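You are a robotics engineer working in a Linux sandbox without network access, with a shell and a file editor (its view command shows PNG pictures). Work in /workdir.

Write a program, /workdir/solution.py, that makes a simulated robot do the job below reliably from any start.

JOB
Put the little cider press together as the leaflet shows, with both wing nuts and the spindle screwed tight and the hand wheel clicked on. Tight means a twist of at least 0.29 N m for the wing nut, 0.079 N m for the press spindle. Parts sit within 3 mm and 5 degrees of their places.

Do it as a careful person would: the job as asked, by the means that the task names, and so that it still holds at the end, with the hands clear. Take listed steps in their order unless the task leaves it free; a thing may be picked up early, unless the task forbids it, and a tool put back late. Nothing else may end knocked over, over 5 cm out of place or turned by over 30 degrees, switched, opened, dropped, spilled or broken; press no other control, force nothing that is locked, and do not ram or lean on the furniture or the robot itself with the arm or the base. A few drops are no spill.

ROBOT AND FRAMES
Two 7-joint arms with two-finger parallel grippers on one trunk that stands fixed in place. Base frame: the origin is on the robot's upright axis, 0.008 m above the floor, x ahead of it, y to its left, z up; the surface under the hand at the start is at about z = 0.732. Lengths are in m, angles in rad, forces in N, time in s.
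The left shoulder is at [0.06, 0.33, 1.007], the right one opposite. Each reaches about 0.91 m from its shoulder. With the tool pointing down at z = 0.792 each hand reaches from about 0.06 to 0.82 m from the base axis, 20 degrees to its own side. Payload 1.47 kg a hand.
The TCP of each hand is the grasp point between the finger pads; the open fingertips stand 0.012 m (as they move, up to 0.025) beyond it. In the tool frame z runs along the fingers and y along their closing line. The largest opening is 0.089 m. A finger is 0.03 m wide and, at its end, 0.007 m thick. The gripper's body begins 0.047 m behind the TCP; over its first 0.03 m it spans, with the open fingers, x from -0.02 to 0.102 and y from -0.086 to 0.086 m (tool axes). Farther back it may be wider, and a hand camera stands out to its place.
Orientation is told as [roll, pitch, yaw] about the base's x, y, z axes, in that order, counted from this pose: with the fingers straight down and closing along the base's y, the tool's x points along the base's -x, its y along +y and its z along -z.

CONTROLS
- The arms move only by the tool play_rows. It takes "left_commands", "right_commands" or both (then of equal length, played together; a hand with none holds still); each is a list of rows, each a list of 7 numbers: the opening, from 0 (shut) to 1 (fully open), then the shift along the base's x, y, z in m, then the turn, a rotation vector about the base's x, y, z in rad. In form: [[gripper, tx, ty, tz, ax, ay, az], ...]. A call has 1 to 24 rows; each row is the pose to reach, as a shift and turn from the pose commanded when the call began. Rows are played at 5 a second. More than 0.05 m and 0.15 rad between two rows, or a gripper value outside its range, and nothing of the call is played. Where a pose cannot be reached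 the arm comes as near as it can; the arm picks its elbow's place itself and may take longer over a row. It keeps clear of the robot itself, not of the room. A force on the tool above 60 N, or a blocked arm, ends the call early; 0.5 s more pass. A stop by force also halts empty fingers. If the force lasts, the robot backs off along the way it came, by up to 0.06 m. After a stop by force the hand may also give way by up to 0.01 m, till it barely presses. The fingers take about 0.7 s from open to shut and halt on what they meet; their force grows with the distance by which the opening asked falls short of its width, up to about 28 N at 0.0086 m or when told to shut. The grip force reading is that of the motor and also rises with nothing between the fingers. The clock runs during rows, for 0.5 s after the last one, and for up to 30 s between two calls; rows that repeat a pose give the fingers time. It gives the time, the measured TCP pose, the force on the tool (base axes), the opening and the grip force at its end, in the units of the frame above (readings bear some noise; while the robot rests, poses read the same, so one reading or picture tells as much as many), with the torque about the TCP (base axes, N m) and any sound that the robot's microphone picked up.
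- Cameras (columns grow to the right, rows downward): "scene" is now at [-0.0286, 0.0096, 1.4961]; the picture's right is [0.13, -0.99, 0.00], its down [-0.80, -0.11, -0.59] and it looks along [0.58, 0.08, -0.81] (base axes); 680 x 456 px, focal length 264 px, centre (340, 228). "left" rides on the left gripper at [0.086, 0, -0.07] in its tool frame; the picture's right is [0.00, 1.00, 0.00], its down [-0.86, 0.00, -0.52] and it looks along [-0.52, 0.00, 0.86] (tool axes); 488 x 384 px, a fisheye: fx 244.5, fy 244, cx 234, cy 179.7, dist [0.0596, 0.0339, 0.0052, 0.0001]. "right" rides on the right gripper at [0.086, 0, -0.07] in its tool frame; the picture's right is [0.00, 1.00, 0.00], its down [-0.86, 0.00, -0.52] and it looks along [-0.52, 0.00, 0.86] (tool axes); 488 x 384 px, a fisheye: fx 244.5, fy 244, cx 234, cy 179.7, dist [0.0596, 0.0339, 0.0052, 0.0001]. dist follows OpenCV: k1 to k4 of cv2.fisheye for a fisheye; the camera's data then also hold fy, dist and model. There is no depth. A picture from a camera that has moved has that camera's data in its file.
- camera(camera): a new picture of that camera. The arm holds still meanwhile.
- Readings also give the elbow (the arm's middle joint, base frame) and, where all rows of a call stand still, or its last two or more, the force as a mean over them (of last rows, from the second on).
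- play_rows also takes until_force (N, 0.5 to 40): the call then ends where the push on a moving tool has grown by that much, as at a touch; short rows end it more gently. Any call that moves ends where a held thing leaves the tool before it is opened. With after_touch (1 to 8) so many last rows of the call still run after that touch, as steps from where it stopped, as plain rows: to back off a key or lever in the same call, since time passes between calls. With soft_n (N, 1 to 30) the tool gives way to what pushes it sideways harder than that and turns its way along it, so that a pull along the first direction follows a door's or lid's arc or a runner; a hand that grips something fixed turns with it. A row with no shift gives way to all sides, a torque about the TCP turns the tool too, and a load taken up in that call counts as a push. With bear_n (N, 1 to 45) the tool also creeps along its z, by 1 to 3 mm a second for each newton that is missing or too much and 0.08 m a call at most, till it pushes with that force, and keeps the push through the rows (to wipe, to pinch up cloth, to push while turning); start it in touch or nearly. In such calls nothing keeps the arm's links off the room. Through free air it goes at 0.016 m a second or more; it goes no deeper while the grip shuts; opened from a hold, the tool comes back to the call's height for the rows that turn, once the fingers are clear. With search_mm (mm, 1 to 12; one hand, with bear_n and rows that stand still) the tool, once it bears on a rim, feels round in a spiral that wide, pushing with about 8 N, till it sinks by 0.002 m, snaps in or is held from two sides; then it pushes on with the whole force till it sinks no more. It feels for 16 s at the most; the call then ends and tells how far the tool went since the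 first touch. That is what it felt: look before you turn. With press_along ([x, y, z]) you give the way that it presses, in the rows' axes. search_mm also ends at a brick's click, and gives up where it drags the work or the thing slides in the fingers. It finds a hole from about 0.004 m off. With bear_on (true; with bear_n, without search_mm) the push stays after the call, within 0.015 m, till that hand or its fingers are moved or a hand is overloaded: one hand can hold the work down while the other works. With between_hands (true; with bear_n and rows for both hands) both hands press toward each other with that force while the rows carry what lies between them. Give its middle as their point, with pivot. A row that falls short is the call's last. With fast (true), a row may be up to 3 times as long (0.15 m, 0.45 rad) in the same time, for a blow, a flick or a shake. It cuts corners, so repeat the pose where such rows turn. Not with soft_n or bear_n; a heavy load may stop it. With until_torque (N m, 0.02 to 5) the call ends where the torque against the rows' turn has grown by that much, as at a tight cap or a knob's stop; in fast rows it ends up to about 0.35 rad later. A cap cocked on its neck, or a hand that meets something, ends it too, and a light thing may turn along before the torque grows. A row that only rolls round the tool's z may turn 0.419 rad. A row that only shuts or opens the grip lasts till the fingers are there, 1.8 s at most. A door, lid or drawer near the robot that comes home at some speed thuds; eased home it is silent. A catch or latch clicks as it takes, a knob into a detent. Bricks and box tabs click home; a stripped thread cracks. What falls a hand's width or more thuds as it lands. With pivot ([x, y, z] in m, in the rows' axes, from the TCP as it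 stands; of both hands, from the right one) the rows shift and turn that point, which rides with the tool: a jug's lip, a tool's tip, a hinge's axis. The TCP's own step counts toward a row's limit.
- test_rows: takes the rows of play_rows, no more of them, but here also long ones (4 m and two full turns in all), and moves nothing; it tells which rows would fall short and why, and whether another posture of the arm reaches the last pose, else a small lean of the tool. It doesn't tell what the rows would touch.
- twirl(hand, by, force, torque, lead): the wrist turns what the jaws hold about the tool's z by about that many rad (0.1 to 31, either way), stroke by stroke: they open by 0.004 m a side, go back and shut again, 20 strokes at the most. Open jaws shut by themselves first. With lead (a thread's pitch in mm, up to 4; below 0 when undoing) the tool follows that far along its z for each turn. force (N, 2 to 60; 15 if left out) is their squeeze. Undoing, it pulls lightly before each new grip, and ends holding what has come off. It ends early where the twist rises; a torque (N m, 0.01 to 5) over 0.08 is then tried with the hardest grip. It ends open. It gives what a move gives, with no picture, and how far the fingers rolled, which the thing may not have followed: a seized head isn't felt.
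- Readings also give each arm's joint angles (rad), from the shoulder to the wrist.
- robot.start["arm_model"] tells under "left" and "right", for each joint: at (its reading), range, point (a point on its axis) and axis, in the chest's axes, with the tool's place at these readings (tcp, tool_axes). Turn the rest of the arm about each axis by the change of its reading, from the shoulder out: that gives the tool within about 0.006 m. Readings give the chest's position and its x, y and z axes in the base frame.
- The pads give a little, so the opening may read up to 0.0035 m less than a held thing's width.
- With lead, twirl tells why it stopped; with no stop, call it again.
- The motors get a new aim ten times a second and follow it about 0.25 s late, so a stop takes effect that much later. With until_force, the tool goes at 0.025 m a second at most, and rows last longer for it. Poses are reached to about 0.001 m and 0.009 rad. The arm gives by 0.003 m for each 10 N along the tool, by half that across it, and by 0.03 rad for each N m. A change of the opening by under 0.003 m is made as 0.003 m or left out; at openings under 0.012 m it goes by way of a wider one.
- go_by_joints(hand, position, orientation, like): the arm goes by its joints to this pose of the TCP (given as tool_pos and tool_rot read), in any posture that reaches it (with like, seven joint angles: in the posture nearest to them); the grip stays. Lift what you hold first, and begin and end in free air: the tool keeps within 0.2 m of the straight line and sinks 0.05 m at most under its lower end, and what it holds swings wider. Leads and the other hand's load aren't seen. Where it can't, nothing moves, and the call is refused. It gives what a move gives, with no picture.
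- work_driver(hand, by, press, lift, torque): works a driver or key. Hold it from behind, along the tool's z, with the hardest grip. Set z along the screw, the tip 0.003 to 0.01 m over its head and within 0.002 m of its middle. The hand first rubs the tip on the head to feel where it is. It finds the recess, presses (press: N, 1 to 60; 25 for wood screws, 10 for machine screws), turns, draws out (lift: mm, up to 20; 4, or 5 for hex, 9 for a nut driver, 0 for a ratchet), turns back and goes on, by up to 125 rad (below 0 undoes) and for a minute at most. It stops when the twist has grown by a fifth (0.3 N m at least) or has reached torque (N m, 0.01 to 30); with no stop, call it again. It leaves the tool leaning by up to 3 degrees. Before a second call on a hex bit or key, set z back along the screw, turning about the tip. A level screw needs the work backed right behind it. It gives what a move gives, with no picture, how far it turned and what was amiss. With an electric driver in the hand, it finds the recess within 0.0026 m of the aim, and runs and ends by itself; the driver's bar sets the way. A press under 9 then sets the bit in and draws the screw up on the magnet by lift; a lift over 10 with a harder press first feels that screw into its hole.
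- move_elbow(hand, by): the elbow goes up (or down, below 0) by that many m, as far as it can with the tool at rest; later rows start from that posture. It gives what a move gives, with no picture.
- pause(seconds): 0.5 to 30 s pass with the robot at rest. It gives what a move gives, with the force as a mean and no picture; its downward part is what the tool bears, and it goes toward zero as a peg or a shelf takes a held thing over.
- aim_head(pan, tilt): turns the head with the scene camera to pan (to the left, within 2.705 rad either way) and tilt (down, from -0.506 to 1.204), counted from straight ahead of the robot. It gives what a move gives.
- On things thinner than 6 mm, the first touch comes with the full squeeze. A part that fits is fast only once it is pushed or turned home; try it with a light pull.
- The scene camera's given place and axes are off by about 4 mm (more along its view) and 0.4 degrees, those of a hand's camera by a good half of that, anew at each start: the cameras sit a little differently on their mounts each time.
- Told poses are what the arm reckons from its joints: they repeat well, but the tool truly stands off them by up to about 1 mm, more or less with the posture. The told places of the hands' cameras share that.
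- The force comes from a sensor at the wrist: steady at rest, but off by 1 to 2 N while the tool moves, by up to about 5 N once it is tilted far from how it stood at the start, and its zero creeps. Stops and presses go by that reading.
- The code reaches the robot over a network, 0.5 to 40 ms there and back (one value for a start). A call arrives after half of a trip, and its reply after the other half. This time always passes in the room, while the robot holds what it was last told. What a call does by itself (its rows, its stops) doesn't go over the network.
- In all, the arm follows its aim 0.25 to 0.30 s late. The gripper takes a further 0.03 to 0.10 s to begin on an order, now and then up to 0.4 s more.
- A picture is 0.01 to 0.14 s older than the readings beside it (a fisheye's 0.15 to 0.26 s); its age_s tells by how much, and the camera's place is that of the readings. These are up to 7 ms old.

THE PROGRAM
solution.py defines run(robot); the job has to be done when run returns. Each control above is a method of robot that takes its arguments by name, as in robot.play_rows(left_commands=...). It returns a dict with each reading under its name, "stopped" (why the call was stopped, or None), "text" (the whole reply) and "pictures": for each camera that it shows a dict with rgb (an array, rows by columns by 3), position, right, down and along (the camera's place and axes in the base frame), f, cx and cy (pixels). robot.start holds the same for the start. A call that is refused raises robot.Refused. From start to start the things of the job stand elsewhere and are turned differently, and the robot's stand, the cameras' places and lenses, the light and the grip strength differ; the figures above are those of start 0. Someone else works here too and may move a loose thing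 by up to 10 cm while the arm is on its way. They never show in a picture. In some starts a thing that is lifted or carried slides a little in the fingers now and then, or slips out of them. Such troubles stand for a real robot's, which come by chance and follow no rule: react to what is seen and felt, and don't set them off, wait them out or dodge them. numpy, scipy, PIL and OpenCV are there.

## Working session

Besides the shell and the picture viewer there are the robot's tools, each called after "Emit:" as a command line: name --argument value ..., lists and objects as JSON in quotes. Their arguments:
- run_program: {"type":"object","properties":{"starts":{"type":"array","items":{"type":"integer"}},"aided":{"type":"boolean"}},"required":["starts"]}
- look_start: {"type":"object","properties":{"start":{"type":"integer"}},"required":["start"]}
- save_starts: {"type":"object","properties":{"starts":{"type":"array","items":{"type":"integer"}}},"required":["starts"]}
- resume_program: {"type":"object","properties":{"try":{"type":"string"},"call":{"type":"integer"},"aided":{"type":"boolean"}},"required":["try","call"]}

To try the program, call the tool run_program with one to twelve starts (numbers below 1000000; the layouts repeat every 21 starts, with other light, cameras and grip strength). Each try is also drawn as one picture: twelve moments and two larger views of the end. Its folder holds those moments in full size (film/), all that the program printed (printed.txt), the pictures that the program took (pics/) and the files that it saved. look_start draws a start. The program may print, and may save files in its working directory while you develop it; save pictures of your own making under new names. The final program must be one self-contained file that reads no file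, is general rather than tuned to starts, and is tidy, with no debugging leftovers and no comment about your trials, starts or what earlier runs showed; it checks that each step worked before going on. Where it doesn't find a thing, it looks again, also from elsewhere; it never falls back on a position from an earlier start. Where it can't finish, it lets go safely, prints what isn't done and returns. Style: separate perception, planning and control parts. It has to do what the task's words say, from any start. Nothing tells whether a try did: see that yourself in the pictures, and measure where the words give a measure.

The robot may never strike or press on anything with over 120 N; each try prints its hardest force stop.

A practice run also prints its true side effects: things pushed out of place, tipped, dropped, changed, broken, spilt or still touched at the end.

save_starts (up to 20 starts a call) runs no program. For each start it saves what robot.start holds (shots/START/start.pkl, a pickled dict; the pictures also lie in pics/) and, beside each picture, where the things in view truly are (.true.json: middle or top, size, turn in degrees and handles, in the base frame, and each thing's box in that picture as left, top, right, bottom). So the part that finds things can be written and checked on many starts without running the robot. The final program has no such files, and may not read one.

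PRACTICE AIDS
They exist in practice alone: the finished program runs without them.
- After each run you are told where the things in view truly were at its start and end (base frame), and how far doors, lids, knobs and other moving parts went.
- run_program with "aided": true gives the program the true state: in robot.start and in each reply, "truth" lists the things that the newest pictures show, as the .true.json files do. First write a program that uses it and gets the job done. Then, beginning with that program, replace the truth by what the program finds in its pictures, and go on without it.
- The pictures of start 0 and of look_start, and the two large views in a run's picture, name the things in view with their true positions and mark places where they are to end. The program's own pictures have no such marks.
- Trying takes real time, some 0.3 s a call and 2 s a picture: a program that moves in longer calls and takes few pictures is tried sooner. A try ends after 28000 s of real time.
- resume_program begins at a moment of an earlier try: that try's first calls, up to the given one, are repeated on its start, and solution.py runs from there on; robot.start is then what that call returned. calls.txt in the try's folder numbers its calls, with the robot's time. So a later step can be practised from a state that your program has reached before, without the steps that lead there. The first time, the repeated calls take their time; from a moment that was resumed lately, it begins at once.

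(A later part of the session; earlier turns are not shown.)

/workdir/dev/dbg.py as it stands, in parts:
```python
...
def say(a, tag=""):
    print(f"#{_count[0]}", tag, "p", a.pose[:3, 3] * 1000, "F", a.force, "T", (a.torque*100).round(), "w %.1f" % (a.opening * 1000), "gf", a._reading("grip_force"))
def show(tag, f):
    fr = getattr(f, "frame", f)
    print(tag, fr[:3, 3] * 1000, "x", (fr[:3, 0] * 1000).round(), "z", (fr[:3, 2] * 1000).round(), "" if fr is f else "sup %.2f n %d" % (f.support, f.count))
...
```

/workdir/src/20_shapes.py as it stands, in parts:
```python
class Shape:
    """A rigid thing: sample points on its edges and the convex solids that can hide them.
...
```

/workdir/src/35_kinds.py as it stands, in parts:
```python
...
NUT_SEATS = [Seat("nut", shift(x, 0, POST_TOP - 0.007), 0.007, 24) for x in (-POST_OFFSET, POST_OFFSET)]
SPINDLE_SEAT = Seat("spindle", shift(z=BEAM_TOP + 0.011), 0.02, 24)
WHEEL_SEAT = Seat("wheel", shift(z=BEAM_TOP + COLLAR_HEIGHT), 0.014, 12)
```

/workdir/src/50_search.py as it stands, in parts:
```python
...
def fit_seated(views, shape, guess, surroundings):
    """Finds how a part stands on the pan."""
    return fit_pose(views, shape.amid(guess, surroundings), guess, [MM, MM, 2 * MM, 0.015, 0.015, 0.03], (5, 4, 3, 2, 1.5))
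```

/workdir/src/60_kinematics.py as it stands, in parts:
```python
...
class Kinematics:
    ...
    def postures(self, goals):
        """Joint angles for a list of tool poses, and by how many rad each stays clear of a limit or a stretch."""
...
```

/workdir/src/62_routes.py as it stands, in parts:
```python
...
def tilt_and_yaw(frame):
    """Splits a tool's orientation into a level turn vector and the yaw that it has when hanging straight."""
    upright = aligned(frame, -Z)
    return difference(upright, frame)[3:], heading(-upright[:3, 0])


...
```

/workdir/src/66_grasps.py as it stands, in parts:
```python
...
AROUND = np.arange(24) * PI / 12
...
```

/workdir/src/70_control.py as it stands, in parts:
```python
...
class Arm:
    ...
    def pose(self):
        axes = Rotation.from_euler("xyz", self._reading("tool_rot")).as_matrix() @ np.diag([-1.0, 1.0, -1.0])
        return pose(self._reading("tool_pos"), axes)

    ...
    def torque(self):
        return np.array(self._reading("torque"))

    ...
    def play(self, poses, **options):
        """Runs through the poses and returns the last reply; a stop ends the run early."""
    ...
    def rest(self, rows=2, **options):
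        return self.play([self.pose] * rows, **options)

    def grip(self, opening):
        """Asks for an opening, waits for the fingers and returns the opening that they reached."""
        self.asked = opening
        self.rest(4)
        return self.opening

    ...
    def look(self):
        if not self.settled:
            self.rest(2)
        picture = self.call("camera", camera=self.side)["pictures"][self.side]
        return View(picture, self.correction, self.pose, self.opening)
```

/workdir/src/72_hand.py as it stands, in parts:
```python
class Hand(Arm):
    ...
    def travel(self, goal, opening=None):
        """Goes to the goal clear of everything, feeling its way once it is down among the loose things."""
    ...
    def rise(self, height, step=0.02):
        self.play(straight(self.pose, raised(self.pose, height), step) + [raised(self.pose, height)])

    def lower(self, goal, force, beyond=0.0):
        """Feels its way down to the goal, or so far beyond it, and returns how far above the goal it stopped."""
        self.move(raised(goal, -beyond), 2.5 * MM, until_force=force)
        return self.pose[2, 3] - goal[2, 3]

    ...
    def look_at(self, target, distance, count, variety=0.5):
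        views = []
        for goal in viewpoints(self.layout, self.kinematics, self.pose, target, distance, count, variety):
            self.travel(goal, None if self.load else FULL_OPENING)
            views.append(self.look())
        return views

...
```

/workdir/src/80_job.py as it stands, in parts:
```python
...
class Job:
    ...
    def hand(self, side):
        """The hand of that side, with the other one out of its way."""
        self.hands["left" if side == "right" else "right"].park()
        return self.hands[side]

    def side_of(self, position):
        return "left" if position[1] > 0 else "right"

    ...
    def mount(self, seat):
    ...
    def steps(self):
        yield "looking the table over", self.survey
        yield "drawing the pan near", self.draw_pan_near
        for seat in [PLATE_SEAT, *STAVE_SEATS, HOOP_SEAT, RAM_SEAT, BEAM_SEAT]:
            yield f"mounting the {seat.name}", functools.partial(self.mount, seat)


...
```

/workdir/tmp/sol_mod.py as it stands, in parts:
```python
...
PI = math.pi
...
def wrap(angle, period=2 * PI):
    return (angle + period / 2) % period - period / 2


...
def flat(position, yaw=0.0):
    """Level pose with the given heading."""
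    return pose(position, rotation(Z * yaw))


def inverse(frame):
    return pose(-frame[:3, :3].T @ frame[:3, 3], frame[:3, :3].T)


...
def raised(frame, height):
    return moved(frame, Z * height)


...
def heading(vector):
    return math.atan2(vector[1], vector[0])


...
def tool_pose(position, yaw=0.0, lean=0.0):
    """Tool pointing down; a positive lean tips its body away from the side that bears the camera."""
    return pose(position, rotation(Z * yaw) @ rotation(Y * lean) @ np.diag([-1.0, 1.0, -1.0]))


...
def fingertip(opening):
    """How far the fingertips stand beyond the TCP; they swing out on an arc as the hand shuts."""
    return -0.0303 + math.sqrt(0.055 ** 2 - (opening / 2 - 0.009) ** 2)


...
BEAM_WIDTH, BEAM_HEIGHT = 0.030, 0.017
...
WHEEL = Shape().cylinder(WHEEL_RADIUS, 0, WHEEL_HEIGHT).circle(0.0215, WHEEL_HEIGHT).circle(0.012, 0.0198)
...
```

```bash
cd /workdir && cat dev/dbg.py dev/resume.py dev/build.py dev/lib.py tmp/x2.py tmp/t4.py tmp/t5.py
```

```text
import pickle as _pk, time as _time, sys as _sys
np.set_printoptions(precision=1, suppress=True, linewidth=200)
_call, _look = Arm.call, Arm.look
_count = [0]; _t0 = _time.time(); _state = {}
def _dbg_call(self, control, **a):
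    try: r = _call(self, control, **a)
    finally: _count[0] += 1
    notes = [l for l in r["text"].split("\n") if (l.split(":")[0] not in r or l.startswith("stopped")) and "joints allow" not in l and l != "taken" and "as much as was asked" not in l and not l.startswith("truth")]
    for l in notes:
        if "push on the tool grew" not in l and "force grew" not in l: print(f"   #{_count[0]} {self.side[0]} !", l[:330])
    if r.get("truth"): _state["truth"] = r["truth"]
    return r
def _dbg_look(self):
    v = _look(self); v.tag = f"v{_count[0]:04d}{self.side[0]}"
    _pk.dump(dict(frame=v.frame, tool=v.tool, opening=v.opening, picture=v.picture, correction=self.correction), open(v.tag + ".pkl", "wb"))
    return v
_init = View.__init__
def _dbg_init(self, picture, *a, **k):
    _init(self, picture, *a, **k); self.picture = picture
View.__init__ = _dbg_init
Arm.call, Arm.look = _dbg_call, _dbg_look
def say(a, tag=""):
    print(f"#{_count[0]}", tag, "p", a.pose[:3, 3] * 1000, "F", a.force, "T", (a.torque*100).round(), "w %.1f" % (a.opening * 1000), "gf", a._reading("grip_force"))
def show(tag, f):
    fr = getattr(f, "frame", f)
    print(tag, fr[:3, 3] * 1000, "x", (fr[:3, 0] * 1000).round(), "z", (fr[:3, 2] * 1000).round(), "" if fr is f else "sup %.2f n %d" % (f.support, f.count))
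_depth = [0]
def _trace_fit(name, guess_at):
    inner = globals()[name]
    def outer(*a, **k):
        _depth[0] += 1
        try: f = inner(*a, **k)
        finally: _depth[0] -= 1
        if not _depth[0]:
            vs = a[0] if isinstance(a[0], list) else [a[0]] if isinstance(a[0], View) else []
            g = f[0] if isinstance(f, list) and f else f
            if isinstance(g, Fit):
                d = difference(a[guess_at], g.frame) if guess_at is not None else None
                print("  ", name, a[1].name if len(a) > 1 and isinstance(a[1], Kind) else "", *[getattr(v, "tag", "?") for v in vs], "sup %.2f n %d" % (g.support, g.count), "at", g.frame[:3, 3] * 1000,
                      *(["d", d[:3] * 1000, np.degrees(d[3:])] if d is not None else ["scores", [round(x.score, 2) for x in f]] if isinstance(f, list) else []))
                _pk.dump((name, [getattr(v, "tag", "?") for v in vs], a[1].name if len(a) > 1 and isinstance(a[1], Kind) else None, a[guess_at] if guess_at is not None else None, g.frame, g.support), open("fits.pk", "ab"))
        return f
    globals()[name] = outer
for _n, _g in (("fit_pose", 2), ("fit_resting", 2), ("fit_closely", 2), ("fit_held", 2), ("fit_press", 2), ("fit_seated", 2), ("search", None), ("find_pan", None)):
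    _trace_fit(_n, _g)
def _trace(cls, name, after):
    inner = getattr(cls, name)
    def outer(self, *a, **k):
        r = inner(self, *a, **k); after(self, a, k, r); return r
    setattr(cls, name, outer)
_trace(Hand, "lower", lambda h, a, k, r: print("   #%d lower %.0fN left %.1f dxy" % (_count[0], a[1], r * 1000), (h.pose[:2, 3] - a[0][:2, 3]) * 1000, "F", h.force))
_trace(Arm, "grip", lambda h, a, k, r: a[0] == 0 and print("   #%d shut %.1f F" % (_count[0], r * 1000), h.force, "tilt %.0f" % np.degrees(angle_between(h.pose[:3, 2], -Z))))
_calibrate = calibrate
def calibrate(*a):
    c, s = _calibrate(*a); print("   calibrate", difference(np.eye(4), c) * 1000, "%.2f" % s); return c, s
if "Job" in globals():
    _steps = Job.steps
    def _dbg_steps(self):
        for label, step in _steps(self):
            if any(w in label for w in globals().get("SKIP", ())): continue
            def wrapped(label=label, step=step):
                h = self.hands["left"]; print("== #%d %s t=%.0f real=%.0f" % (_count[0], label, h.readings.get("time", 0), _time.time() - _t0), flush=True)
                _pk.dump(dict(layout=[self.layout.table, self.layout.pan, [(t.name, t.frame) for t in self.layout.mounted], [(t.name, t.frame) for t in self.layout.things]],
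                              hands={s: (h.correction, h.asked) for s, h in self.hands.items()}, readings={k: v for k, v in h.readings.items() if k != "pictures"}, label=label, start={k: h.robot.start[k] for k in ("arm_model", "chest position", "chest axes")}), open("state%04d.pk" % _count[0], "wb"))
                return step()
            yield label, wrapped
    Job.steps = _dbg_steps
def restore(robot, path):
    s = _pk.load(open('/workdir/' + path, 'rb')); st = int(path.split('start')[1].split('/')[0]) % 21
    base = _pk.load(open('/workdir/shots/%d/start.pkl' % min(st, 19), 'rb'))
    robot.start = {**base, **s.get('start', {})}; job = Job(robot); L = job.layout
    L.table, L.pan = s['layout'][:2]
    mk = lambda n, f: Thing(KINDS[n], f, RACK if n == 'rack' else None)
    L.mounted = [mk(*t) for t in s['layout'][2]]; L.things = [mk(*t) for t in s['layout'][3]]
    for side, h in job.hands.items(): h.correction, h.asked = s['hands'][side]
    job.hands['left'].call('pause', seconds=.5)
    return job
import glob,sys
def source(): return ''.join(open(f).read() for f in sorted(glob.glob('/workdir/src/*.py'))).rstrip('\n')+'\n'
if __name__=='__main__':
    s=source()
    for f in sys.argv[1:]: s+='\n\n'+open(f).read()
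    open('/workdir/solution.py','w').write(s)
    compile(s,'solution.py','exec')
import sys,pickle,glob,os,json,time; sys.path.insert(0,'/workdir/dev')
import build
open('/workdir/tmp/sol_mod.py','w').write(build.source()); sys.path.insert(0,'/workdir/tmp')
from sol_mod import *
from rect import tile
np.set_printoptions(precision=2,suppress=True,linewidth=170)
def rpy_pose(p,r): return pose(p,Rotation.from_euler('xyz',r).as_matrix()@np.diag([-1.,1,-1]))
NOM=pose((0.086,0,-0.07),np.array([[0,1,0],[-.8566,0,-.516],[-.516,0,.8566]]).T)
def load(f,corr=np.eye(4),opening=None):
    d=pickle.load(open(f,'rb')); r=d.get('read',{}); tool=None; op=None; h=None
    if d.get('model')=='fisheye':
        if 'left_tool_pos' in r:
            h='left' if norm(d['position']-np.array(r['left_tool_pos']))<.13 and abs(norm(d['position']-np.array(r['left_tool_pos']))-.111)<abs(norm(d['position']-np.array(r['right_tool_pos']))-.111) else 'right'
            tool=rpy_pose(r[h+'_tool_pos'],r[h+'_tool_rot']); op=r[h+'_grip_width']
        else:
            tool=View(d).frame@inverse(NOM); op=0.0888
    v=View(d,corr,tool,op if opening is None else opening); v.d=d; v.hand=h; return v
def draw(v,shape,frame,sc=3,pad=12,gam=.65,box=None,extra=()):
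    P=shape.seen_from(carry(inverse(frame),v.eye)); ok=~shape.hides(P,carry(inverse(frame),v.eye)); W=carry(frame,P); ok&=v.shows(W)
    uv=v.project(W[ok])
    H,Wd=v.rgb.shape[:2]
    if box is None: box=[int(max(0,uv[:,0].min()-pad)),int(max(0,uv[:,1].min()-pad)),int(min(Wd,uv[:,0].max()+pad)),int(min(H,uv[:,1].max()+pad))] if len(uv) else [0,0,Wd,H]
    im=(255*(v.d['rgb'][box[1]:box[3],box[0]:box[2],::-1]/255.)**gam).astype(np.uint8)
    if sc>20: sc=sc/max(im.shape[:2])
    im=cv2.resize(im,None,fx=sc,fy=sc,interpolation=cv2.INTER_CUBIC)
    for p in (uv-box[:2]+.5)*sc-.5: cv2.circle(im,(int(round(p[0]*8)),int(round(p[1]*8))),7,(0,255,0),-1,cv2.LINE_AA,3)
    return im
def bundle(views,model,x0,sig,reaches=(6,4,3,2,2,1.5,1.5),hand=True):
    """model(x)-> (shape, [frame per view], [camera correction per view]); same sample count for all x"""
    x=np.array(x0,float); sig=np.array(sig,float); free=np.nonzero(sig>0)[0]
    def pts(x):
        sh,fr,co=model(x); out=[]
        for i,(v,f,c) in enumerate(zip(views,fr,co)):
            s=sh[i] if isinstance(sh,list) else sh
            cf=v.frame@c; e=carry(inverse(f),cf[:3,3]); P=s.seen_from(e); out.append((s,f,cf,e,P,v.project(carry(f,P),cf)))
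        return out
    for reach in reaches:
        base=pts(x); obs=[]
        for v,(s,f,cf,e,P,uv) in zip(views,base):
            old=v.frame; v.frame=cf; W=carry(f,P); ok=~s.hides(P,e)
            t=v.tool
            if not hand: v.tool=None
            ok&=v.shows(W); v.tool=t
            obs.append((ok,*v.edges_near(W[ok],s.tangents[ok]@f[:3,:3].T,reach)) if ok.any() else (ok,np.zeros((0,2)),np.zeros((0,2)),np.zeros(0))); v.frame=old
        def res(b): return np.concatenate([np.sum((o[1]-bb[5][o[0]])*o[2],1) for o,bb in zip(obs,b)])
        r=res(base); w=np.concatenate([o[3] for o in obs]); J=np.zeros((len(r),len(free)))
        for k,j in enumerate(free):
            y=x.copy(); y[j]+=1e-5; J[:,k]=(r-res(pts(y)))/1e-5
        d=np.zeros(len(free))
        for it in range(6):
            e=r-J@d; ww=w/(1+(e/max(.4,reach/5))**2)*.5
            H=J.T@(J*ww[:,None])+np.diag(1/sig[free]**2); d=np.linalg.solve(H,J.T@(ww*r)-(x-x0)[free]/sig[free]**2)
        x[free]+=d
    e=r-J@d; sd=np.zeros(len(x)); sd[free]=np.sqrt(np.diag(np.linalg.inv(H)))
    return x,sd,(np.mean(w*(abs(e)<1)),np.sqrt(np.average(np.minimum(e*e,1),weights=w)))
def tw(x): return nudged(np.eye(4),np.asarray(x))
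def truth(v,name): return [t for t in v.d['truth'] if t['name']==name]
def true_pan(v):
    t=truth(v,'press pan')[0]; a=np.radians(t['yaw']); return flat(np.array([*t['centre'][:2],t['foot_top_z'][0]])+0.0115*bearing(a+PI/2),a)

def mount_fix(vs):
    m=np.mean([inverse(u.tool)@u.frame for u in vs],0); m=pose(m[:3,3],Rotation.from_matrix(m[:3,:3]).as_matrix())
    for v in vs: v.tool=v.frame@inverse(m)
_C={}
def corr(st,hn):
    f='/workdir/tmp/corr.pkl'
    if not _C and os.path.exists(f): _C.update(pickle.load(open(f,'rb')))
    if (st,hn) not in _C:
        vs=[load(f'/workdir/runs/007_start{st}/{hn}{n}.pkl') for n in range(6)]; mount_fix(vs)
        _C[st,hn]=calibrate(vs[2:],true_pan(vs[0]))[0]; pickle.dump(_C,open(f,'wb'))
    return _C[st,hn]
def sv(st,n): return load(f'/workdir/runs/007_start{st}/{n}.pkl',corr(st,n[0]) if n!='scene' else np.eye(4))
def rays(v,uv):
    from cam import Cam
    c=Cam(v.d); c.p=v.eye; c.R=v.frame[:3,:3]; return c
def lv(f):
    d=pickle.load(open(f,'rb')); v=View(d['picture'],d['correction'],d['tool'],d['opening']); v.d=d['picture']; return v
def true_rack(v):
    s=truth(v,'oak stave'); P=np.array([t['centre'] for t in s]); assert len(P)==12
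    c=P.mean(0); u=np.linalg.svd(P[:,:2]-c[:2])[2][0]; return flat([c[0],c[1],c[2]-.06],heading(u))
SKIP=('plate','stave','hoop','ram')
_settle=Arm.settle_at
def _s(self,goal,point=(0,0,0),tolerance=.4*MM):
    out=[]
    for _ in range(4):
        out.append((carry(goal,point)-carry(self.pose,point))*1000); self.play(straight(self.pose,goal,.02)+[goal])
    print('   settle',*out[1:],(carry(goal,point)-carry(self.pose,point))*1000)
Arm.settle_at=_s
def yawof(h): return tilt_and_yaw(h.pose)[1]
def spin(h,by,step=.39,**k):
    P=h.pose; y=yawof(h); n=int(np.ceil(abs(by)/step)); r=h.play([tool_pose(P[:3,3],y+by*t) for t in np.arange(1,n+1)/n],**k); return r,wrap(yawof(h)-y-by)+by
def curve(h,step,limit,n=40):
    tot=0; out=[]
    for k in range(n):
        r,d=spin(h,-step); tot-=d; out.append('%.2f:%.2f'%(tot,h.torque[2]))
        if abs(h.torque[2])>limit or h.roll>2.8: break
    print('   curve',*out); say(h)
def screw(job,side,thing,width,opening,tip,stop,limit):
    L=job.layout; h=job.hand(side); f=L.pan@thing.frame; show('part',f); c=f[:3,3].copy(); c[:2]=carry(L.pan,(round(thing.frame[0,3]/POST_OFFSET)*POST_OFFSET,0,0))[:2]
    opts=[tool_pose(c+Z*(tip+fingertip(width)),heading(f[:3,0])+k*PI) for k in range(2)] if thing.name=='nut' else [tool_pose(c+Z*(tip+fingertip(width)),y) for y in AROUND]
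    a,e=h.kinematics.postures(opts); print(a[:,6],e); g=opts[int(np.argmin(np.where(e>0,abs(a[:,6]+1.6),9)))]
    h.travel(raised(g,.04),opening); v=h.look(); fit=fit_seated([v],thing.shape,f,Shape()); show('part',fit); g=raised(g,fit.frame[2,3]-f[2,3]); h.lower(g,4); z0=h.pose[2,3]
    for k in range(14):
        h.grip(0); t0=h.torque[2]; r,d=spin(h,-PI,bear_n=3,until_torque=stop); print('stroke %.2f dz %.1f roll %.2f t0 %.2f'%(d,(h.pose[2,3]-z0)*1000,h.roll,t0),end=' '); say(h)
        if r['stopped']: break
        h.grip(opening); spin(h,PI)
    if h.roll>1: h.grip(opening); spin(h,PI); h.grip(0)
    curve(h,.05,limit); h.grip(opening); h.rise(.04); fit=fit_seated([h.look()],thing.shape,pose(carry(L.pan,(0,0,0))*(0,0,1)+[c[0],c[1],BEAM_TOP],flat((0,0,0),yawof(h))[:3,:3]),Shape()); show('part',fit)
    thing.frame=inverse(L.pan)@fit.frame
def run(robot):
    job=Job(robot); L=job.layout
    for label,step in job.steps(): step()
    for seat,limit in zip(NUT_SEATS,(.5,1.2)):
        print('== nut #',_count); job.mount(seat); th=L.mounted[-1]; screw(job,job.side_of((L.pan@th.frame)[:3,3]),th,.018,.058,.004,.08,limit)
    print('== spindle #',_count); job.mount(SPINDLE_SEAT); screw(job,'right',L.mounted[-1],.0288,.042,.004,.05,.2)
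    print('== wheel #',_count); job.mount(WHEEL_SEAT); h=job.hand('right'); f=L.pan@L.mounted[-1].frame; show('wheel',f)
    g=tool_pose(f[:3,3]+Z*(.02+fingertip(0)),yawof(h)); h.travel(raised(g,.02),0); h.lower(g,3,.01); z0=h.pose[2,3]
    for F in (5,10,15,20,25,30,35,40,45):
        r=h.rest(6,bear_n=F); print(F,'dz %.1f'%((h.pose[2,3]-z0)*1000),h.force)
    h.rise(.04); h.grip(.089); show('wheel',fit_seated([h.look()],WHEEL,L.pan@WHEEL_SEAT.frame,Shape()))
import sys; sys.path.insert(0,'/workdir/dev')
from lib import *
from multiprocessing import Pool
F=pickle.load(open('tmp/found.pkl','rb'))
def layout_of(st):
    r=F[st]; L=Layout(); L.pan=r['pan'][0]; L.table=L.pan[2,3]
    vs=[sv(st,n) for n in ('r2','l1')]; r['leaflet']=[find_leaflet(Overview(vs,(.4,-.5),(1.0,.6),.002),L.pan)]
    for k,v in r.items():
        for f in v:
            if k=='rack': L.things+=[Thing(KINDS[k],f,RACK)]+[Thing(KINDS['stave'],f@p) for p in POCKETS]
            elif k!='pan': L.things.append(Thing(KINDS[k],f))
    return L
def one(st):
    cv2.setNumThreads(1); L=layout_of(st); s=pickle.load(open(f'shots/{st}/start.pkl','rb')); K={h:Kinematics(s,h) for h in ('left','right')}
    t=time.time(); place,track,bl=plan_pan_place(L,[k.shoulder for k in K.values()]); out='%d pan %s->%s %s t%.1f'%(st,(L.pan[:2,3]*1000).round(),(place[:2,3]*1000).round(),[b.name for b in bl],time.time()-t)
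    for b in bl:
        side='left' if b.position[1]>L.pan[1,3] else 'right'; t=time.time()
        p=plan_transfer(L,K[side],b,spare_places(L,b,side,[track]),0,False); out+=' restage %s t%.1f'%(None if p is None else (p.place[:2,3]*1000).round(),time.time()-t)
        if p: b.frame=p.place
    if norm(place-L.pan)>0: out+=' drag %s'%[round(plan_drag(L,k,place)[0],1) for k in K.values()]
    L.pan=place; out+='\n   '; T=time.time()
    for seat in [PLATE_SEAT,*STAVE_SEATS,HOOP_SEAT,RAM_SEAT,BEAM_SEAT,*NUT_SEATS,SPINDLE_SEAT,WHEEL_SEAT]:
        p=None
        for th in sorted(L.named(seat.name),key=lambda th:min(norm(th.position-k.shoulder) for k in K.values())):
            side='left' if th.position[1]>L.pan[1,3] else 'right'
            p=plan_transfer(L,K[side],th,[L.pan@f for f in seat.frames],seat.depth)
            if p: break
            out+='x'
        if p is None:
            out+=' %s NONE'%seat.name
            q=plan_transfer(L,K[side],th,spare_places(L,th,side),0,False); out+='(restage %s)'%(q and round(q.score,1))
        else:
            g=grasps(th)[p.number]; tool=p.place@inverse(th.frame)@g.tool
            out+=' %s %.1f'%(seat.name[:2],p.score)+('[%d %d]'%(np.degrees(angle_between(g.tool[:3,2],-Z)),np.degrees(angle_between(tool[:3,2],-Z))) if seat.name!='stave' else '')
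        L.things.remove(th); L.mounted.append(Thing(th.kind,seat.frame))
    return out+' t%.1f'%(time.time()-T)
if __name__=='__main__':
  with Pool(2) as p:
    for r in p.imap(one,range(12)): print(r)
import sys; sys.path.insert(0,'/workdir/dev'); sys.path.insert(0,'/workdir/tmp')
from t4 import *
def setup(st,upto):
    L=layout_of(st); s=pickle.load(open(f'shots/{st}/start.pkl','rb')); K={h:Kinematics(s,h) for h in ('left','right')}
    L.pan=plan_pan_place(L,[k.shoulder for k in K.values()])[0]
    for seat in [PLATE_SEAT,*STAVE_SEATS,HOOP_SEAT,RAM_SEAT,BEAM_SEAT,*NUT_SEATS,SPINDLE_SEAT,WHEEL_SEAT]:
        if seat is upto: break
        th=L.named(seat.name)[0]; L.things.remove(th); L.mounted.append(Thing(th.kind,seat.frame))
    return L,K
def why(L,k,th,seat):
    options=grasps(th); sc=rate_grasps(L,k,th,options); nums=[i for i in np.argsort(-sc) if sc[i]>-9 and options[i].mounts]
    places=[L.pan@f for f in seat.frames]; pairs=list(itertools.product(nums[:70],places)); print(th.name,(th.position*1000).round(),'stud',(places[0][:3,3]*1000).round(),'grasps',len(nums),end=' ')
    if not pairs: print(); return
    tools=np.array([p@inverse(th.frame)@options[i].tool for i,p in pairs]); a,e=k.postures(tools); e2=k.ease([raised(t,seat.depth+.03) for t in tools]); rel=L.relief([th]); room=grasp_room(rel,tools,[options[i].release for i,_ in pairs])
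    print('ease',(e>0).sum(),((e>0)&(e2>0)).sum(),'room',(room>=0).sum(),'both',((e>0)&(e2>0)&(room>=0)).sum())
    tot=rate_places(rel,k,tools,[options[i].release for i,_ in pairs],seat.depth)+[sc[i] for i,_ in pairs]
    for b in np.argsort(-tot)[:3]:
        if tot[b]<-9: break
        i=pairs[b][0]; start,goal=raised(options[i].tool,HOVER),raised(tools[b],seat.depth+APPROACH); pts=load_points(options[i].width,th.shape,inverse(options[i].tool)@th.frame); a0=k.postures([start])[0][0]
        try: plan_route(k,rel,start,a0[6],goal,pts); r='ok'
        except Trouble: r='no'
        print('   ',round(tot[b],1),a0,a[b],room[b],r, 'z',tools[b][:3,2],'x',tools[b][:3,0])
if __name__=='__main__':
  for st in (2,4,7):
    L,K=setup(st,NUT_SEATS[0])
    for seat in NUT_SEATS: why(L,K['right'],L.named('nut')[1],seat)
  for st in (3,5):
    L,K=setup(st,RAM_SEAT); why(L,K['right'],L.named('ram')[0],RAM_SEAT)
  for st in (2,11):
    L,K=setup(st,WHEEL_SEAT); why(L,K['right'],L.named('wheel')[0],WHEEL_SEAT)
  print(K['right'].limits)
  L,K=setup(8,SPINDLE_SEAT); th=L.named('spindle')[0]; why(L,K['right'],th,SPINDLE_SEAT); print(th.frame); print([(t.name,t.position) for t in L.things]); o=grasps(th); print(grasp_room(L.relief(),[g.tool for g in o],[g.opening for g in o]).max(),grasp_room(L.relief([th]),[g.tool for g in o],[g.width for g in o]).max())
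  v=sv(8,'r0'); cv2.imwrite('tmp/a.png',draw(v,SPINDLE,th.frame,6,50))
```

View /workdir/start0/pics/000_scene.png

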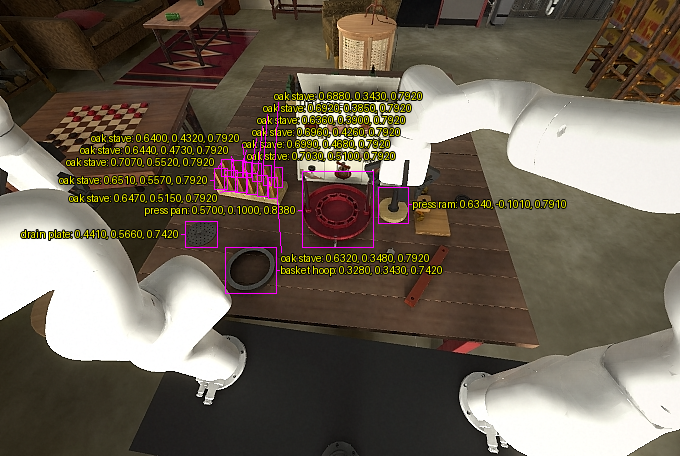

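```bash
cd /workdir && ls runs/020_start1 | head -100 | tr '\n' ' '; echo; cut -c1-220 runs/020_start1/printed.txt | sed -n '30,200p'
```

```text
calls.txt film film.png fits.pk pics printed.txt solution.py state0000.pk state0018.pk state0048.pk v0005r.pkl v0007r.pkl v0009r.pkl v0011r.pkl v0014l.pkl v0016l.pkl v0018l.pkl v0027r.pkl v0029r.pkl v0032r.pkl v0035r.pkl v0039l.pkl v0042l.pkl v0045l.pkl v0048l.pkl v0051r.pkl v0053r.pkl v0057r.pkl v0070r.pkl v0078r.pkl v0086r.pkl v0090r.pkl v0094r.pkl v0098r.pkl v0114r.pkl v0122r.pkl v0124r.pkl v0194r.pkl v0198r.pkl v0203r.pkl v0208r.pkl v0223r.pkl v0231r.pkl v0240r.pkl v0245l.pkl v0315l.pkl v0321r.pkl v0325r.pkl v0329r.pkl v0343r.pkl v0351r.pkl v0354r.pkl v0403r.pkl v0407r.pkl v0411r.pkl v0415r.pkl v0428r.pkl v0436r.pkl v0445r.pkl 
   fit_press  v0070r sup 0.79 n 294 at [505.3  15.2 734.9] d [-1.6 -2.  -0.9] [ 0.   0.  -0.1]
   settle [-0.3  0.3  0.3] [-0.1 -0.7 -0.6] [0.7 0.6 0.1] [-0.6  0.3  0.1]
   #75 lower 5N left 20.5 dxy [0.5 0.6] F [ 0.2  1.9 -1.5]
   fit_held  v0078r sup 0.68 n 109 at [ 0.4 -0.4 26.5] d [-0.3 -0.5  0.3] [-0.  -2.1  0.2]
   fit_press  v0078r sup 0.87 n 301 at [505.4  16.1 735.4] d [0.1 0.8 0.5] [0. 0. 0.]
   settle [-0.1  0.  -0.2] [-0.1  0.  -0.1] [-0.2  0.1 -0.3] [-0.2  0.1  0.7]
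   #83 lower 5N left 1.8 dxy [0.1 0.2] F [-0.4  0.3 -1.9]
   fit_seated  v0086r sup 0.77 n 146 at [505.7  16.7 917.5] d [0.2 0.2 0.3] [-0.2  0.1 -0. ]
== nut # [86]
   fit_closely nut v0090r v0094r sup 0.65 n 276 at [ 765.  -235.   744.7] d [-0.  -0.7  0.7] [ 0.7 -0.8 -0.7]
   fit_resting nut v0098r sup 0.58 n 136 at [ 765.  -234.8  744.7] d [-0.   0.2  0. ] [0.3 0.2 0.1]
   settle [ 0.4 -0.1  0.2] [-1.   1.1  0.7] [ 0.5 -0.9 -0.7] [0.5 0.3 0.5]
   #103 lower 5N left 0.3 dxy [0.1 0.7] F [-0.3 -0.1  0.2]
   settle [-0.3  0.5 -0.4] [-0.   0.6  0.8] [-0.2 -0.4 -0.2] [-0.2 -0.   0. ]
   #108 shut 46.1 F [-0.1  0.3  0.3] tilt 17
   fit_held  v0114r sup 0.60 n 124 at [-22.8   0.1  13.1] d [-0.8 -0.2  0.4] [-0.   0.2  0.2]
   fit_press  v0114r sup 0.53 n 169 at [506.1  15.9 735.2] d [ 0.7 -0.2 -0.1] [ 0.  0. -0.]
   settle [-0.7  0.6 -0. ] [ 0.5 -0.2 -0.1] [-0.6 -0.3 -0.1] [ 0.4 -0.1 -0. ]
   #119 lower 5N left 0.3 dxy [-0.1  0.4] F [-0.6  0.2  1. ]
   fit_seated  v0122r sup 0.68 n 137 at [508.3 -87.5 940.2] d [-0.1  0.  -0.5] [-0.2  0.  -0.4]
part [508.3 -87.5 940.2] x [-857. -515.    1.] z [   2.   -1. 1000.] 
[-0.   3.1] [ 0.9 -0.2]
   fit_seated  v0124r sup 0.64 n 149 at [508.3 -88.5 940.3] d [ 0.  -1.   0.1] [-0.  -0.   0.1]
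part [508.3 -88.5 940.3] x [-856. -517.    1.] z [   1.   -1. 1000.] sup 0.64 n 149
   #125 lower 4N left 0.2 dxy [ 0.1 -1. ] F [0.  0.  0.4]
   #126 shut 17.9 F [-0.7  0.4  0.4] tilt 0
stroke -3.07 dz -0.8 roll 3.05 t0 0.01 #127  p [508.6 -87.6 968.4] F [-1.2  0.9  2.8] T [ 2. -8.  3.] w 17.9 gf 28.2
   #130 shut 17.9 F [-1.   1.1  0.5] tilt 0
stroke -3.15 dz -2.2 roll 3.06 t0 0.02 #131  p [508.6 -87.8 967. ] F [-1.3  1.7  2.6] T [-10. -10.   4.] w 17.9 gf 27.8
   #134 shut 17.9 F [-0.3 -0.1  0.3] tilt 0
stroke -3.15 dz -4.2 roll 3.05 t0 0.00 #135  p [509.  -88.3 965. ] F [-0.4  0.   2.7] T [-1.  2.  4.] w 17.9 gf 28.2
   #138 shut 17.9 F [-0.6 -0.1  0.4] tilt 0
stroke -3.14 dz -6.3 roll 3.05 t0 0.01 #139  p [509.1 -88.  962.9] F [2.  1.8 1.8] T [-3. -8.  4.] w 17.9 gf 28.0
   #142 shut 17.9 F [-0.5  0.   0. ] tilt 0
stroke -3.15 dz -8.4 roll 3.04 t0 0.01 #143  p [508.8 -88.1 960.8] F [-0.7 -0.3  2.5] T [ -6. -10.   4.] w 17.9 gf 28.3
   #146 shut 17.9 F [-0.6  0.4  0.3] tilt 0
stroke -3.14 dz -10.6 roll 3.04 t0 0.01 #147  p [508.9 -88.  958.6] F [-1.9 -0.7  5.5] T [-9.  1.  5.] w 17.9 gf 27.6
   #150 shut 17.9 F [-0.8 -0.4  2.8] tilt 0
   #151 r ! stopped in row 3 (right hand): the torque grew by the amount asked; the commanded pose is now the measured one
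stroke -0.82 dz -10.7 roll 0.73 t0 -0.01 #151  p [508.6 -87.9 958.5] F [-0.5  0.6  0.7] T [  0. -13.  -4.] w 17.9 gf 28.0
   curve 0.04:0.05 0.09:0.05 0.14:0.06 0.19:0.06 0.24:0.09 0.29:0.08 0.34:0.11 0.39:0.10 0.44:0.09 0.49:0.09 0.54:0.09 0.59:0.09 0.64:0.09 0.69:0.10 0.74:0.09 0.79:0.09 0.84:0.09 0.89:0.11 0.94:0.10 0.99:0.11 1.04:0.10 1
#191  p [508.4 -88.1 958.5] F [-0.5  0.2 -0.1] T [-2. -8.  9.] w 17.9 gf 27.7
   fit_seated  v0194r sup 0.54 n 150 at [508.7 -87.6 934.7] d [0.2 0.4 2.4] [0.  0.1 2.2]
part [508.7 -87.6 934.7] x [553. 833.  -1.] z [   2.   -1. 1000.] sup 0.54 n 150
== nut # [194]
   fit_closely nut v0198r v0203r sup 0.66 n 286 at [ 768.6 -174.1  744.6] d [-0.1 -0.5  1.1] [1.6 0.6 0.1]
   fit_resting nut v0208r sup 0.66 n 136 at [ 768.5 -173.7  744.3] d [-0.2  0.4 -0.3] [0.7 0.8 0. ]
   settle [-0.5 -0.1  0.1] [0.2 0.1 0.1] [0.3 0.3 0.1] [-0.3  0.3 -0. ]
   #213 lower 5N left -0.4 dxy [0.4 0.6] F [-0.1 -0.1  0.2]
   settle [ 0.5  0.7 -1.1] [-0.1 -0.5 -0. ] [-0.1 -0.3  0.3] [0.  0.  0.2]
   #218 shut 46.1 F [ 0.   0.2 -0.4] tilt 34
   fit_held  v0223r sup 0.60 n 124 at [-24.7   0.1  11.2] d [-1.   0.2  0.4] [ 0.   0.6 -0.2]
   fit_press  v0223r sup 0.68 n 99 at [505.   15.9 734.8] d [-1.1 -0.  -0.4] [0.  0.  0.5]
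   settle [ 0.5 -0.2 -0.9] [-0.8  0.1  0.5] [ 0.3 -0.6  0.6] [ 0.3  0.4 -0.4]
   #228 lower 5N left 6.8 dxy [ 0.5 -0.1] F [ 0.3 -0.1  0.3]
   fit_held  v0231r sup 0.66 n 124 at [-25.4   0.1  12.2] d [-0.8 -0.   0.9] [ 0.   0.3 -0. ]
   fit_press  v0231r sup 0.67 n 110 at [505.4  15.4 734.7] d [ 0.4 -0.5 -0.1] [ 0.  0. -0.]
   settle [ 0.3 -0.5 -0.4] [ 0.3  0.5 -0. ] [ 0.2 -0.4 -0.5] [-0.7  0.1  0.4]
   #236 lower 5N left 6.9 dxy [ 0.4 -0.3] F [-0.1  0.2  0.1]
   #237 r ! stopped in row 8 (right hand): it sank and bears again, or is held from two sides; the commanded pose is now the measured one
   fit_seated  v0240r sup 0.67 n 122 at [503.6 118.2 939.1] d [-0.6  0.3 -0.7] [-0.1 -0.1  0.3]
part [503.6 118.2 939.1] x [678. 735.  -3.] z [ -18.   20. 1000.] 
[-1.9  1.3] [0.9 0.9]
   fit_seated  v0245l sup 0.51 n 144 at [502.6 120.1 941. ] d [-1.   1.9  1.8] [-0.   0.1  0.4]
part [502.6 120.1 941. ] x [672. 741.  -5.] z [ -16.   21. 1000.] sup 0.51 n 144
   #246 lower 4N left 0.2 dxy [ 0.  -0.1] F [-0.3  0.1  0.1]
   #247 shut 17.9 F [-1.1  0.7 -0.2] tilt 0
stroke -1.20 dz -0.1 roll -3.06 t0 0.00 #248  p [501.8 120.5 969.8] F [-1.8  3.2  2.8] T [-13.  -2.   4.] w 17.9 gf 28.3
   #251 shut 17.9 F [0.7 2.5 0. ] tilt 0
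stroke -3.15 dz -2.3 roll -3.05 t0 0.01 #252  p [502.6 119.9 967.6] F [0.9 1.7 2.5] T [ 2. -9.  4.] w 17.9 gf 28.3
   #255 shut 17.9 F [0.6 1.2 0.3] tilt 0
stroke -3.14 dz -4.9 roll -3.05 t0 0.00 #256  p [502.3 120.1 965. ] F [-1.8  3.7  3.7] T [-4. -1.  4.] w 17.9 gf 28.0
   #259 shut 17.9 F [0.7 3.1 0.1] tilt 0
stroke -3.14 dz -7.2 roll -3.05 t0 0.01 #260  p [501.9 119.8 962.7] F [-1.7  3.3  4.3] T [-6.  2.  3.] w 17.9 gf 28.4
   #263 shut 17.9 F [0.  0.5 0. ] tilt 0
stroke -3.15 dz -9.8 roll -3.06 t0 0.00 #264  p [502.1 119.6 960.1] F [-0.4  1.   2.6] T [-8. -3.  4.] w 17.9 gf 28.1
   #267 shut 17.9 F [0.2 1.7 2.2] tilt 0
stroke -3.14 dz -10.8 roll -3.06 t0 0.04 #268  p [501.8 119.6 959.1] F [-0.3  0.8  3. ] T [-3. -4.  1.] w 17.9 gf 27.9
   #271 shut 17.9 F [1.2 0.8 2.6] tilt 0
   #272 l ! stopped in row 3 (left hand): the torque grew by the amount asked; the commanded pose is now the measured one
stroke -0.41 dz -10.9 roll -0.33 t0 0.00 #272  p [502.  119.5 959. ] F [1.3 0.1 0.8] T [-6. -5.  0.] w 17.9 gf 28.2
   curve 0.05:0.03 0.10:0.02 0.15:0.03 0.20:0.03 0.25:0.03 0.30:0.03 0.35:0.03 0.40:0.03 0.45:0.04 0.50:0.01 0.55:0.04 0.60:0.03 0.65:0.04 0.70:0.04 0.75:0.03 0.80:0.03 0.85:0.03 0.90:0.04 0.95:0.03 1.00:0.03 1.05:0.04 1
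#312  p [501.6 119.7 958.9] F [-2.9  0.   0.7] T [ 8. -1.  6.] w 17.9 gf 28.0
   fit_seated  v0315l sup 0.51 n 142 at [502.9 119.7 934.8] d [0.8 0.3 3.1] [-0.   0.1  4. ]
part [502.9 119.7 934.8] x [909. 416.  -1.] z [   1.    1. 1000.] sup 0.51 n 142
== spindle # [315]
   fit_closely spindle v0321r v0325r sup 0.44 n 353 at [ 704.9 -467.6  750.2] d [ 0.1 -0.2  0.4] [ 0.8  1.7 -0.2]
   fit_resting spindle v0329r sup 0.39 n 166 at [ 705.2 -467.1  750.3] d [0.3 0.6 0.1] [ 0.6  1.1 -0.4]
   settle [-0.2 -0.2  0.5] [-0.2 -0.3 -0.8] [-0.2  0.4  0.6] [-0.2 -0.4 -0.3]
   #334 lower 5N left 0.2 dxy [-0.5 -0. ] F [0.1 0.2 0.4]
   settle [-0.4  0.3  0.3] [0.8 0.3 0.2] [-0.3  0.   0.2] [-0.4 -0.3 -1.1]
   #339 shut 28.8 F [-0.1  0.3  0. ] tilt 0
   fit_held  v0343r sup 0.61 n 119 at [-8.9  0.4 11.6] d [-0.6 -0.1 -0. ] [-0.  -0.3  0. ]
   fit_press  v0343r sup 0.62 n 82 at [504.8  14.  734.7] d [-0.6 -1.4  0. ] [0.  0.  0.6]
   settle [ 0.1  0.7 -0.4] [ 0.2 -0.4 -0. ] [ 0.3 -0.5 -0. ] [0.2 0.8 0.1]
   #348 lower 5N left -0.2 dxy [ 0.1 -0.2] F [0.3 0.2 0.2]
   fit_seated  v0351r sup 0.55 n 131 at [505.1  14.3 942.4] d [ 0.2  0.5 -0.2] [-0.   0.6  0. ]
part [505.1  14.3 942.4] x [220. 976.   1.] z [   6.   -2. 1000.] 
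[-2.5 -2.7 -3.   3.   2.8  2.5  2.2  2.   1.7  1.4  1.2  0.9  0.7  0.4  0.1 -0.1 -0.4 -0.7 -0.9 -1.2 -1.4 -1.7 -2.  -2.2] [ 0.4  0.2 -0.1 -0.1  0.2  0.4  0.7  0.9  1.   1.   1.   1.   1.   1.   1.   1.   1.   1.   1.   1
   fit_seated  v0354r sup 0.54 n 148 at [505.2  13.7 943.3] d [ 0.1 -0.5  0.9] [ 0.2 -0.3 -0. ]
part [505.2  13.7 943.3] x [220. 976.   5.] z [  -0.   -5. 1000.] sup 0.54 n 148
   #355 lower 4N left -0.0 dxy [ 0.2 -0. ] F [-0.5 -0.1  0.4]
   #356 shut 28.8 F [0.  0.3 0.5] tilt 0
   #357 r ! stopped in row 9 (right hand): the torque grew by the amount asked; the commanded pose is now the measured one
stroke -2.93 dz -1.1 roll 1.85 t0 0.00 #357  p [504.6  14.8 970.6] F [0.  1.3 1.3] T [2. 0. 0.] w 28.8 gf 27.4
   #360 shut 28.8 F [-0.2  0.7  0.2] tilt 0
   curve 0.05:0.02 0.10:0.01 0.15:0.01 0.20:0.02 0.25:0.02 0.30:0.01 0.35:0.00 0.40:0.02 0.45:0.01 0.50:0.02 0.55:0.01 0.60:0.02 0.64:0.01 0.70:0.03 0.74:0.02 0.80:0.00 0.84:0.01 0.90:0.02 0.94:0.03 1.00:0.03 1.05:0.01 1
#400  p [504.5  15.2 970.3] F [-0.4  0.2  0.6] T [-7.  4.  2.] w 28.8 gf 28.3
   fit_seated  v0403r sup 0.25 n 149 at [505.2  14.8 929.5] d [ 0.4  0.7 -2.2] [-0.4  0.2  0. ]
part [505.2  14.8 929.5] x [-843. -538.    6.] z [   3.    7. 1000.] sup 0.25 n 149
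== wheel # [403]
   fit_closely wheel v0407r v0411r sup 0.62 n 436 at [ 634.2 -346.3  746. ] d [-0.1 -0.2  1.3] [1.  1.7 0. ]
   fit_resting wheel v0415r sup 0.54 n 243 at [ 634.5 -346.6  745.9] d [ 0.3 -0.2 -0. ] [ 1.5 -0.8 -0. ]
   settle [ 0.2 -0.5 -0.1] [ 0.1  0.8 -0.4] [ 0.5 -0.1  0.9] [-0.8 -0.1 -0.2]
   #420 lower 5N left 0.2 dxy [0.1 0.3] F [-0.4 -0.4  0.1]
   settle [0.1 0.1 0. ] [ 0.2 -0.1  0. ] [ 0.2 -0.1  0. ] [ 0.3 -0.   0.1]
   #425 shut 56.0 F [-0.1  0.2  0.2] tilt 3
   fit_held  v0428r sup 0.51 n 231 at [ 0.3  0.2 24. ] d [0.1 0.4 1.2] [-0.  2.  0.]
   fit_press  v0428r sup 0.71 n 649 at [504.2  14.1 735.6] d [-0.6  0.1  0.9] [ 0.   0.  -0.4]
   settle [ 0.7 -0.1  0.6] [-0.2 -0.3 -0.3] [ 0.6  0.2 -0.2] [-0.4 -0.2  0.2]
   #433 lower 5N left 10.4 dxy [0.7 0.6] F [-0.2  0.1  0.9]
   fit_held  v0436r sup 0.51 n 231 at [ 0.2  0.1 24.1] d [-0.1 -0.1  0. ] [ 0.  1. -0.]
   fit_press  v0436r sup 0.73 n 652 at [504.8  15.1 736. ] d [0.6 1.  0.3] [0. 0. 0.]
   settle [-0.1  0.3  0.1] [0.1 0.1 0.4] [ 0.1  0.2 -0.3] [-0.7 -0.2 -0.1]
   #441 lower 5N left 9.8 dxy [0.2 0.3] F [0.4 0.5 0.5]
   fit_held  v0445r sup 0.52 n 228 at [-0.3  0.3 22.7] d [-0.5  0.3 -1.4] [ 0.   0.3 -0. ]
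   fit_press  v0445r sup 0.70 n 677 at [503.6  15.1 735.2] d [-1.2  0.  -0.7] [ 0.   0.  -0.6]
   settle [-0.5  1.1  0.4] [ 0.7 -0.  -0.4] [-0.1 -0.2 -0.1] [-0.2 -0.1  0.3]
   #450 lower 5N left 10.6 dxy [0.4 0.5] F [-0.3 -0.1  1. ]
   #451 r ! stopped in row 8 (right hand): it sank and bears again, or is held from two sides; the commanded pose is now the measured one
Traceback (most recent call last):
  File "solution.py", line 1740, in run
    print('== wheel #',_count); job.mount(WHEEL_SEAT); h=job.hand('right'); f=L.pan@L.mounted[-1].frame; show('wheel',f)
                                ~~~~~~~~~^^^^^^^^^^^^
  File "solution.py", line 1617, in mount
    hand.insert(seat, place)
    ~~~~~~~~~~~^^^^^^^^^^^^^
  File "solution.py", line 1508, in insert
    raise Trouble(f"the {self.load.name} does not go in")
<run_path>.Trouble: the wheel does not go in
```

```bash
cd /workdir && ls tmp/*.png | head -50; ls runs/020_start1/film; tail -5 runs/020_start1/calls.txt
```

```text
tmp/a.png
tmp/b.png
tmp/m0.png
tmp/m1.png
00_0s.png
01_24s.png
02_85s.png
03_114s.png
04_148s.png
05_186s.png
06_250s.png
07_311s.png
08_387s.png
09_484s.png
10_631s.png
11_742s.png
448 731.3 s play_rows
449 732.2 s play_rows
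450 733.9 s play_rows
451 741.0 s play_rows
452 742.0 s play_rows
```

```bash
cd /workdir && cat > tmp/x3.py <<'EOF'
SKIP=('plate','stave','hoop','ram')
def yawof(h): return tilt_and_yaw(h.pose)[1]
def spin(h,c,by,dz=0,step=.39,hold=0,**k):
    y=yawof(h); n=int(np.ceil(abs(by)/step)); z0=h.pose[2,3]
    P=[tool_pose((c[0],c[1],z0+(c[2]+dz-z0)*t),y+by*t) for t in np.arange(1,n+1)/n]
    r=h.play(P+P[-1:]*hold,**k); return r,wrap(yawof(h)-y-by)+by
def screw(job,side,thing,width,opening,stop,limit,top):
    L=job.layout; h=job.hand(side); f=L.pan@thing.frame; sense=np.sign(h.kinematics.axes[6]@h.kinematics.tool[:3,2])
    c=f[:3,3].copy(); c[2]=L.table+top+.004+fingertip(width)
    opts=[tool_pose(c,heading(f[:3,0])+k*PI) for k in range(2)] if thing.name=='nut' else [tool_pose(c,y) for y in AROUND]
    a,e=h.kinematics.postures(opts); g=opts[int(np.argmin(np.where(e>0,abs(sense*a[:,6]+1.6),9)))]
    h.travel(raised(g,.05),opening); v=h.look(); fit=fit_seated([v],thing.shape,f,Shape()); show('part',fit); c[:2]=fit.frame[:2,3]; g[:3,3]=c; h.lower(g,4)
    for k in range(22):
        h.grip(0); t0=h.torque[2]; r,d=spin(h,c,-min(PI,3.0-sense*h.roll),-.0013,until_torque=stop); print('stroke %.2f roll %.2f t0 %.2f'%(d,h.roll,t0),end=' '); say(h)
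        if r['stopped']: break
        h.grip(opening); spin(h,c,PI)
    for rep in range(3):
        if sense*h.roll>0: h.grip(opening); spin(h,c,PI); h.grip(0)
        tot=0; out=[]; done=False
        while sense*h.roll<2.9:
            r,d=spin(h,c,-.06,hold=2); tot-=d; out.append('%.2f:%.2f'%(tot,h.torque[2]))
            if abs(h.torque[2])>limit or 'crack' in r['text']: done=True; break
        print('   curve',*out); say(h)
        if done: break
    h.grip(opening); say(h); h.rise(.05); fit=fit_seated([h.look()],thing.shape,pose([c[0],c[1],L.table+top-.001],flat((0,0,0),yawof(h))[:3,:3]),Shape()); show('part',fit); print('rel',fit.frame[2,3]-L.table)
    thing.frame=inverse(L.pan)@fit.frame
def run(robot):
    job=Job(robot); L=job.layout
    for label,step in job.steps(): step()
    top=L.mounted[-1].frame[2,3]+BEAM_HEIGHT; print('top',top)
    for seat,limit in zip(NUT_SEATS,(.5,1.5)):
        print('== nut #',_count); job.mount(seat); th=L.mounted[-1]; screw(job,job.side_of((L.pan@th.frame)[:3,3]),th,.018,.058,.15,limit,top)
    print('== spindle #',_count); job.mount(SPINDLE_SEAT); screw(job,'right',L.mounted[-1],.0288,.042,.09,.2 if L.pan[1,3]<.03 else .8,top)
    print('== wheel #',_count); job.mount(WHEEL_SEAT); h=job.hand('right'); f=L.pan@L.mounted[-1].frame; show('wheel',f)
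    g=tool_pose(f[:3,3]+Z*(.02+fingertip(0)),yawof(h)); h.travel(raised(g,.02),0); h.lower(g,3,.01); z0=h.pose[2,3]
    for F in (5,10,15,20,25,30,35,40,45):
        r=h.rest(6,bear_n=F); print(F,'dz %.1f'%((h.pose[2,3]-z0)*1000),h.force)
    h.rise(.04); h.grip(.089); show('wheel',fit_seated([h.look()],WHEEL,L.pan@WHEEL_SEAT.frame,Shape()))
    for v in h.look_at(f[:3,3],.2,3): pass
EOF
python3 dev/build.py dev/dbg.py tmp/x3.py; grep -h "calibrate\|fit_pose" runs/018_start0/printed.txt | tail -2;  grep -h "calibrate\|fit_pose" runs/018_start3/printed.txt | tail -2
```

```text
   calibrate [-0.7  0.1 -0.   0.4  4.9 -2. ] 0.74
   fit_pose  v0042l v0045l v0048l v0051l sup 0.75 n 2782 at [507.4  57.1 731.5] d [-0.  -0.1 -0.1] [0.  0.  0.2]
   calibrate [ 0.  -0.1  0.  -2.3  0.9  1. ] 0.78
   fit_pose  v0041l v0044l v0046l v0049l sup 0.76 n 2800 at [491.3 -11.  745.2] d [-0.  -0.1  0.4] [ 0.   0.  -0.1]
```

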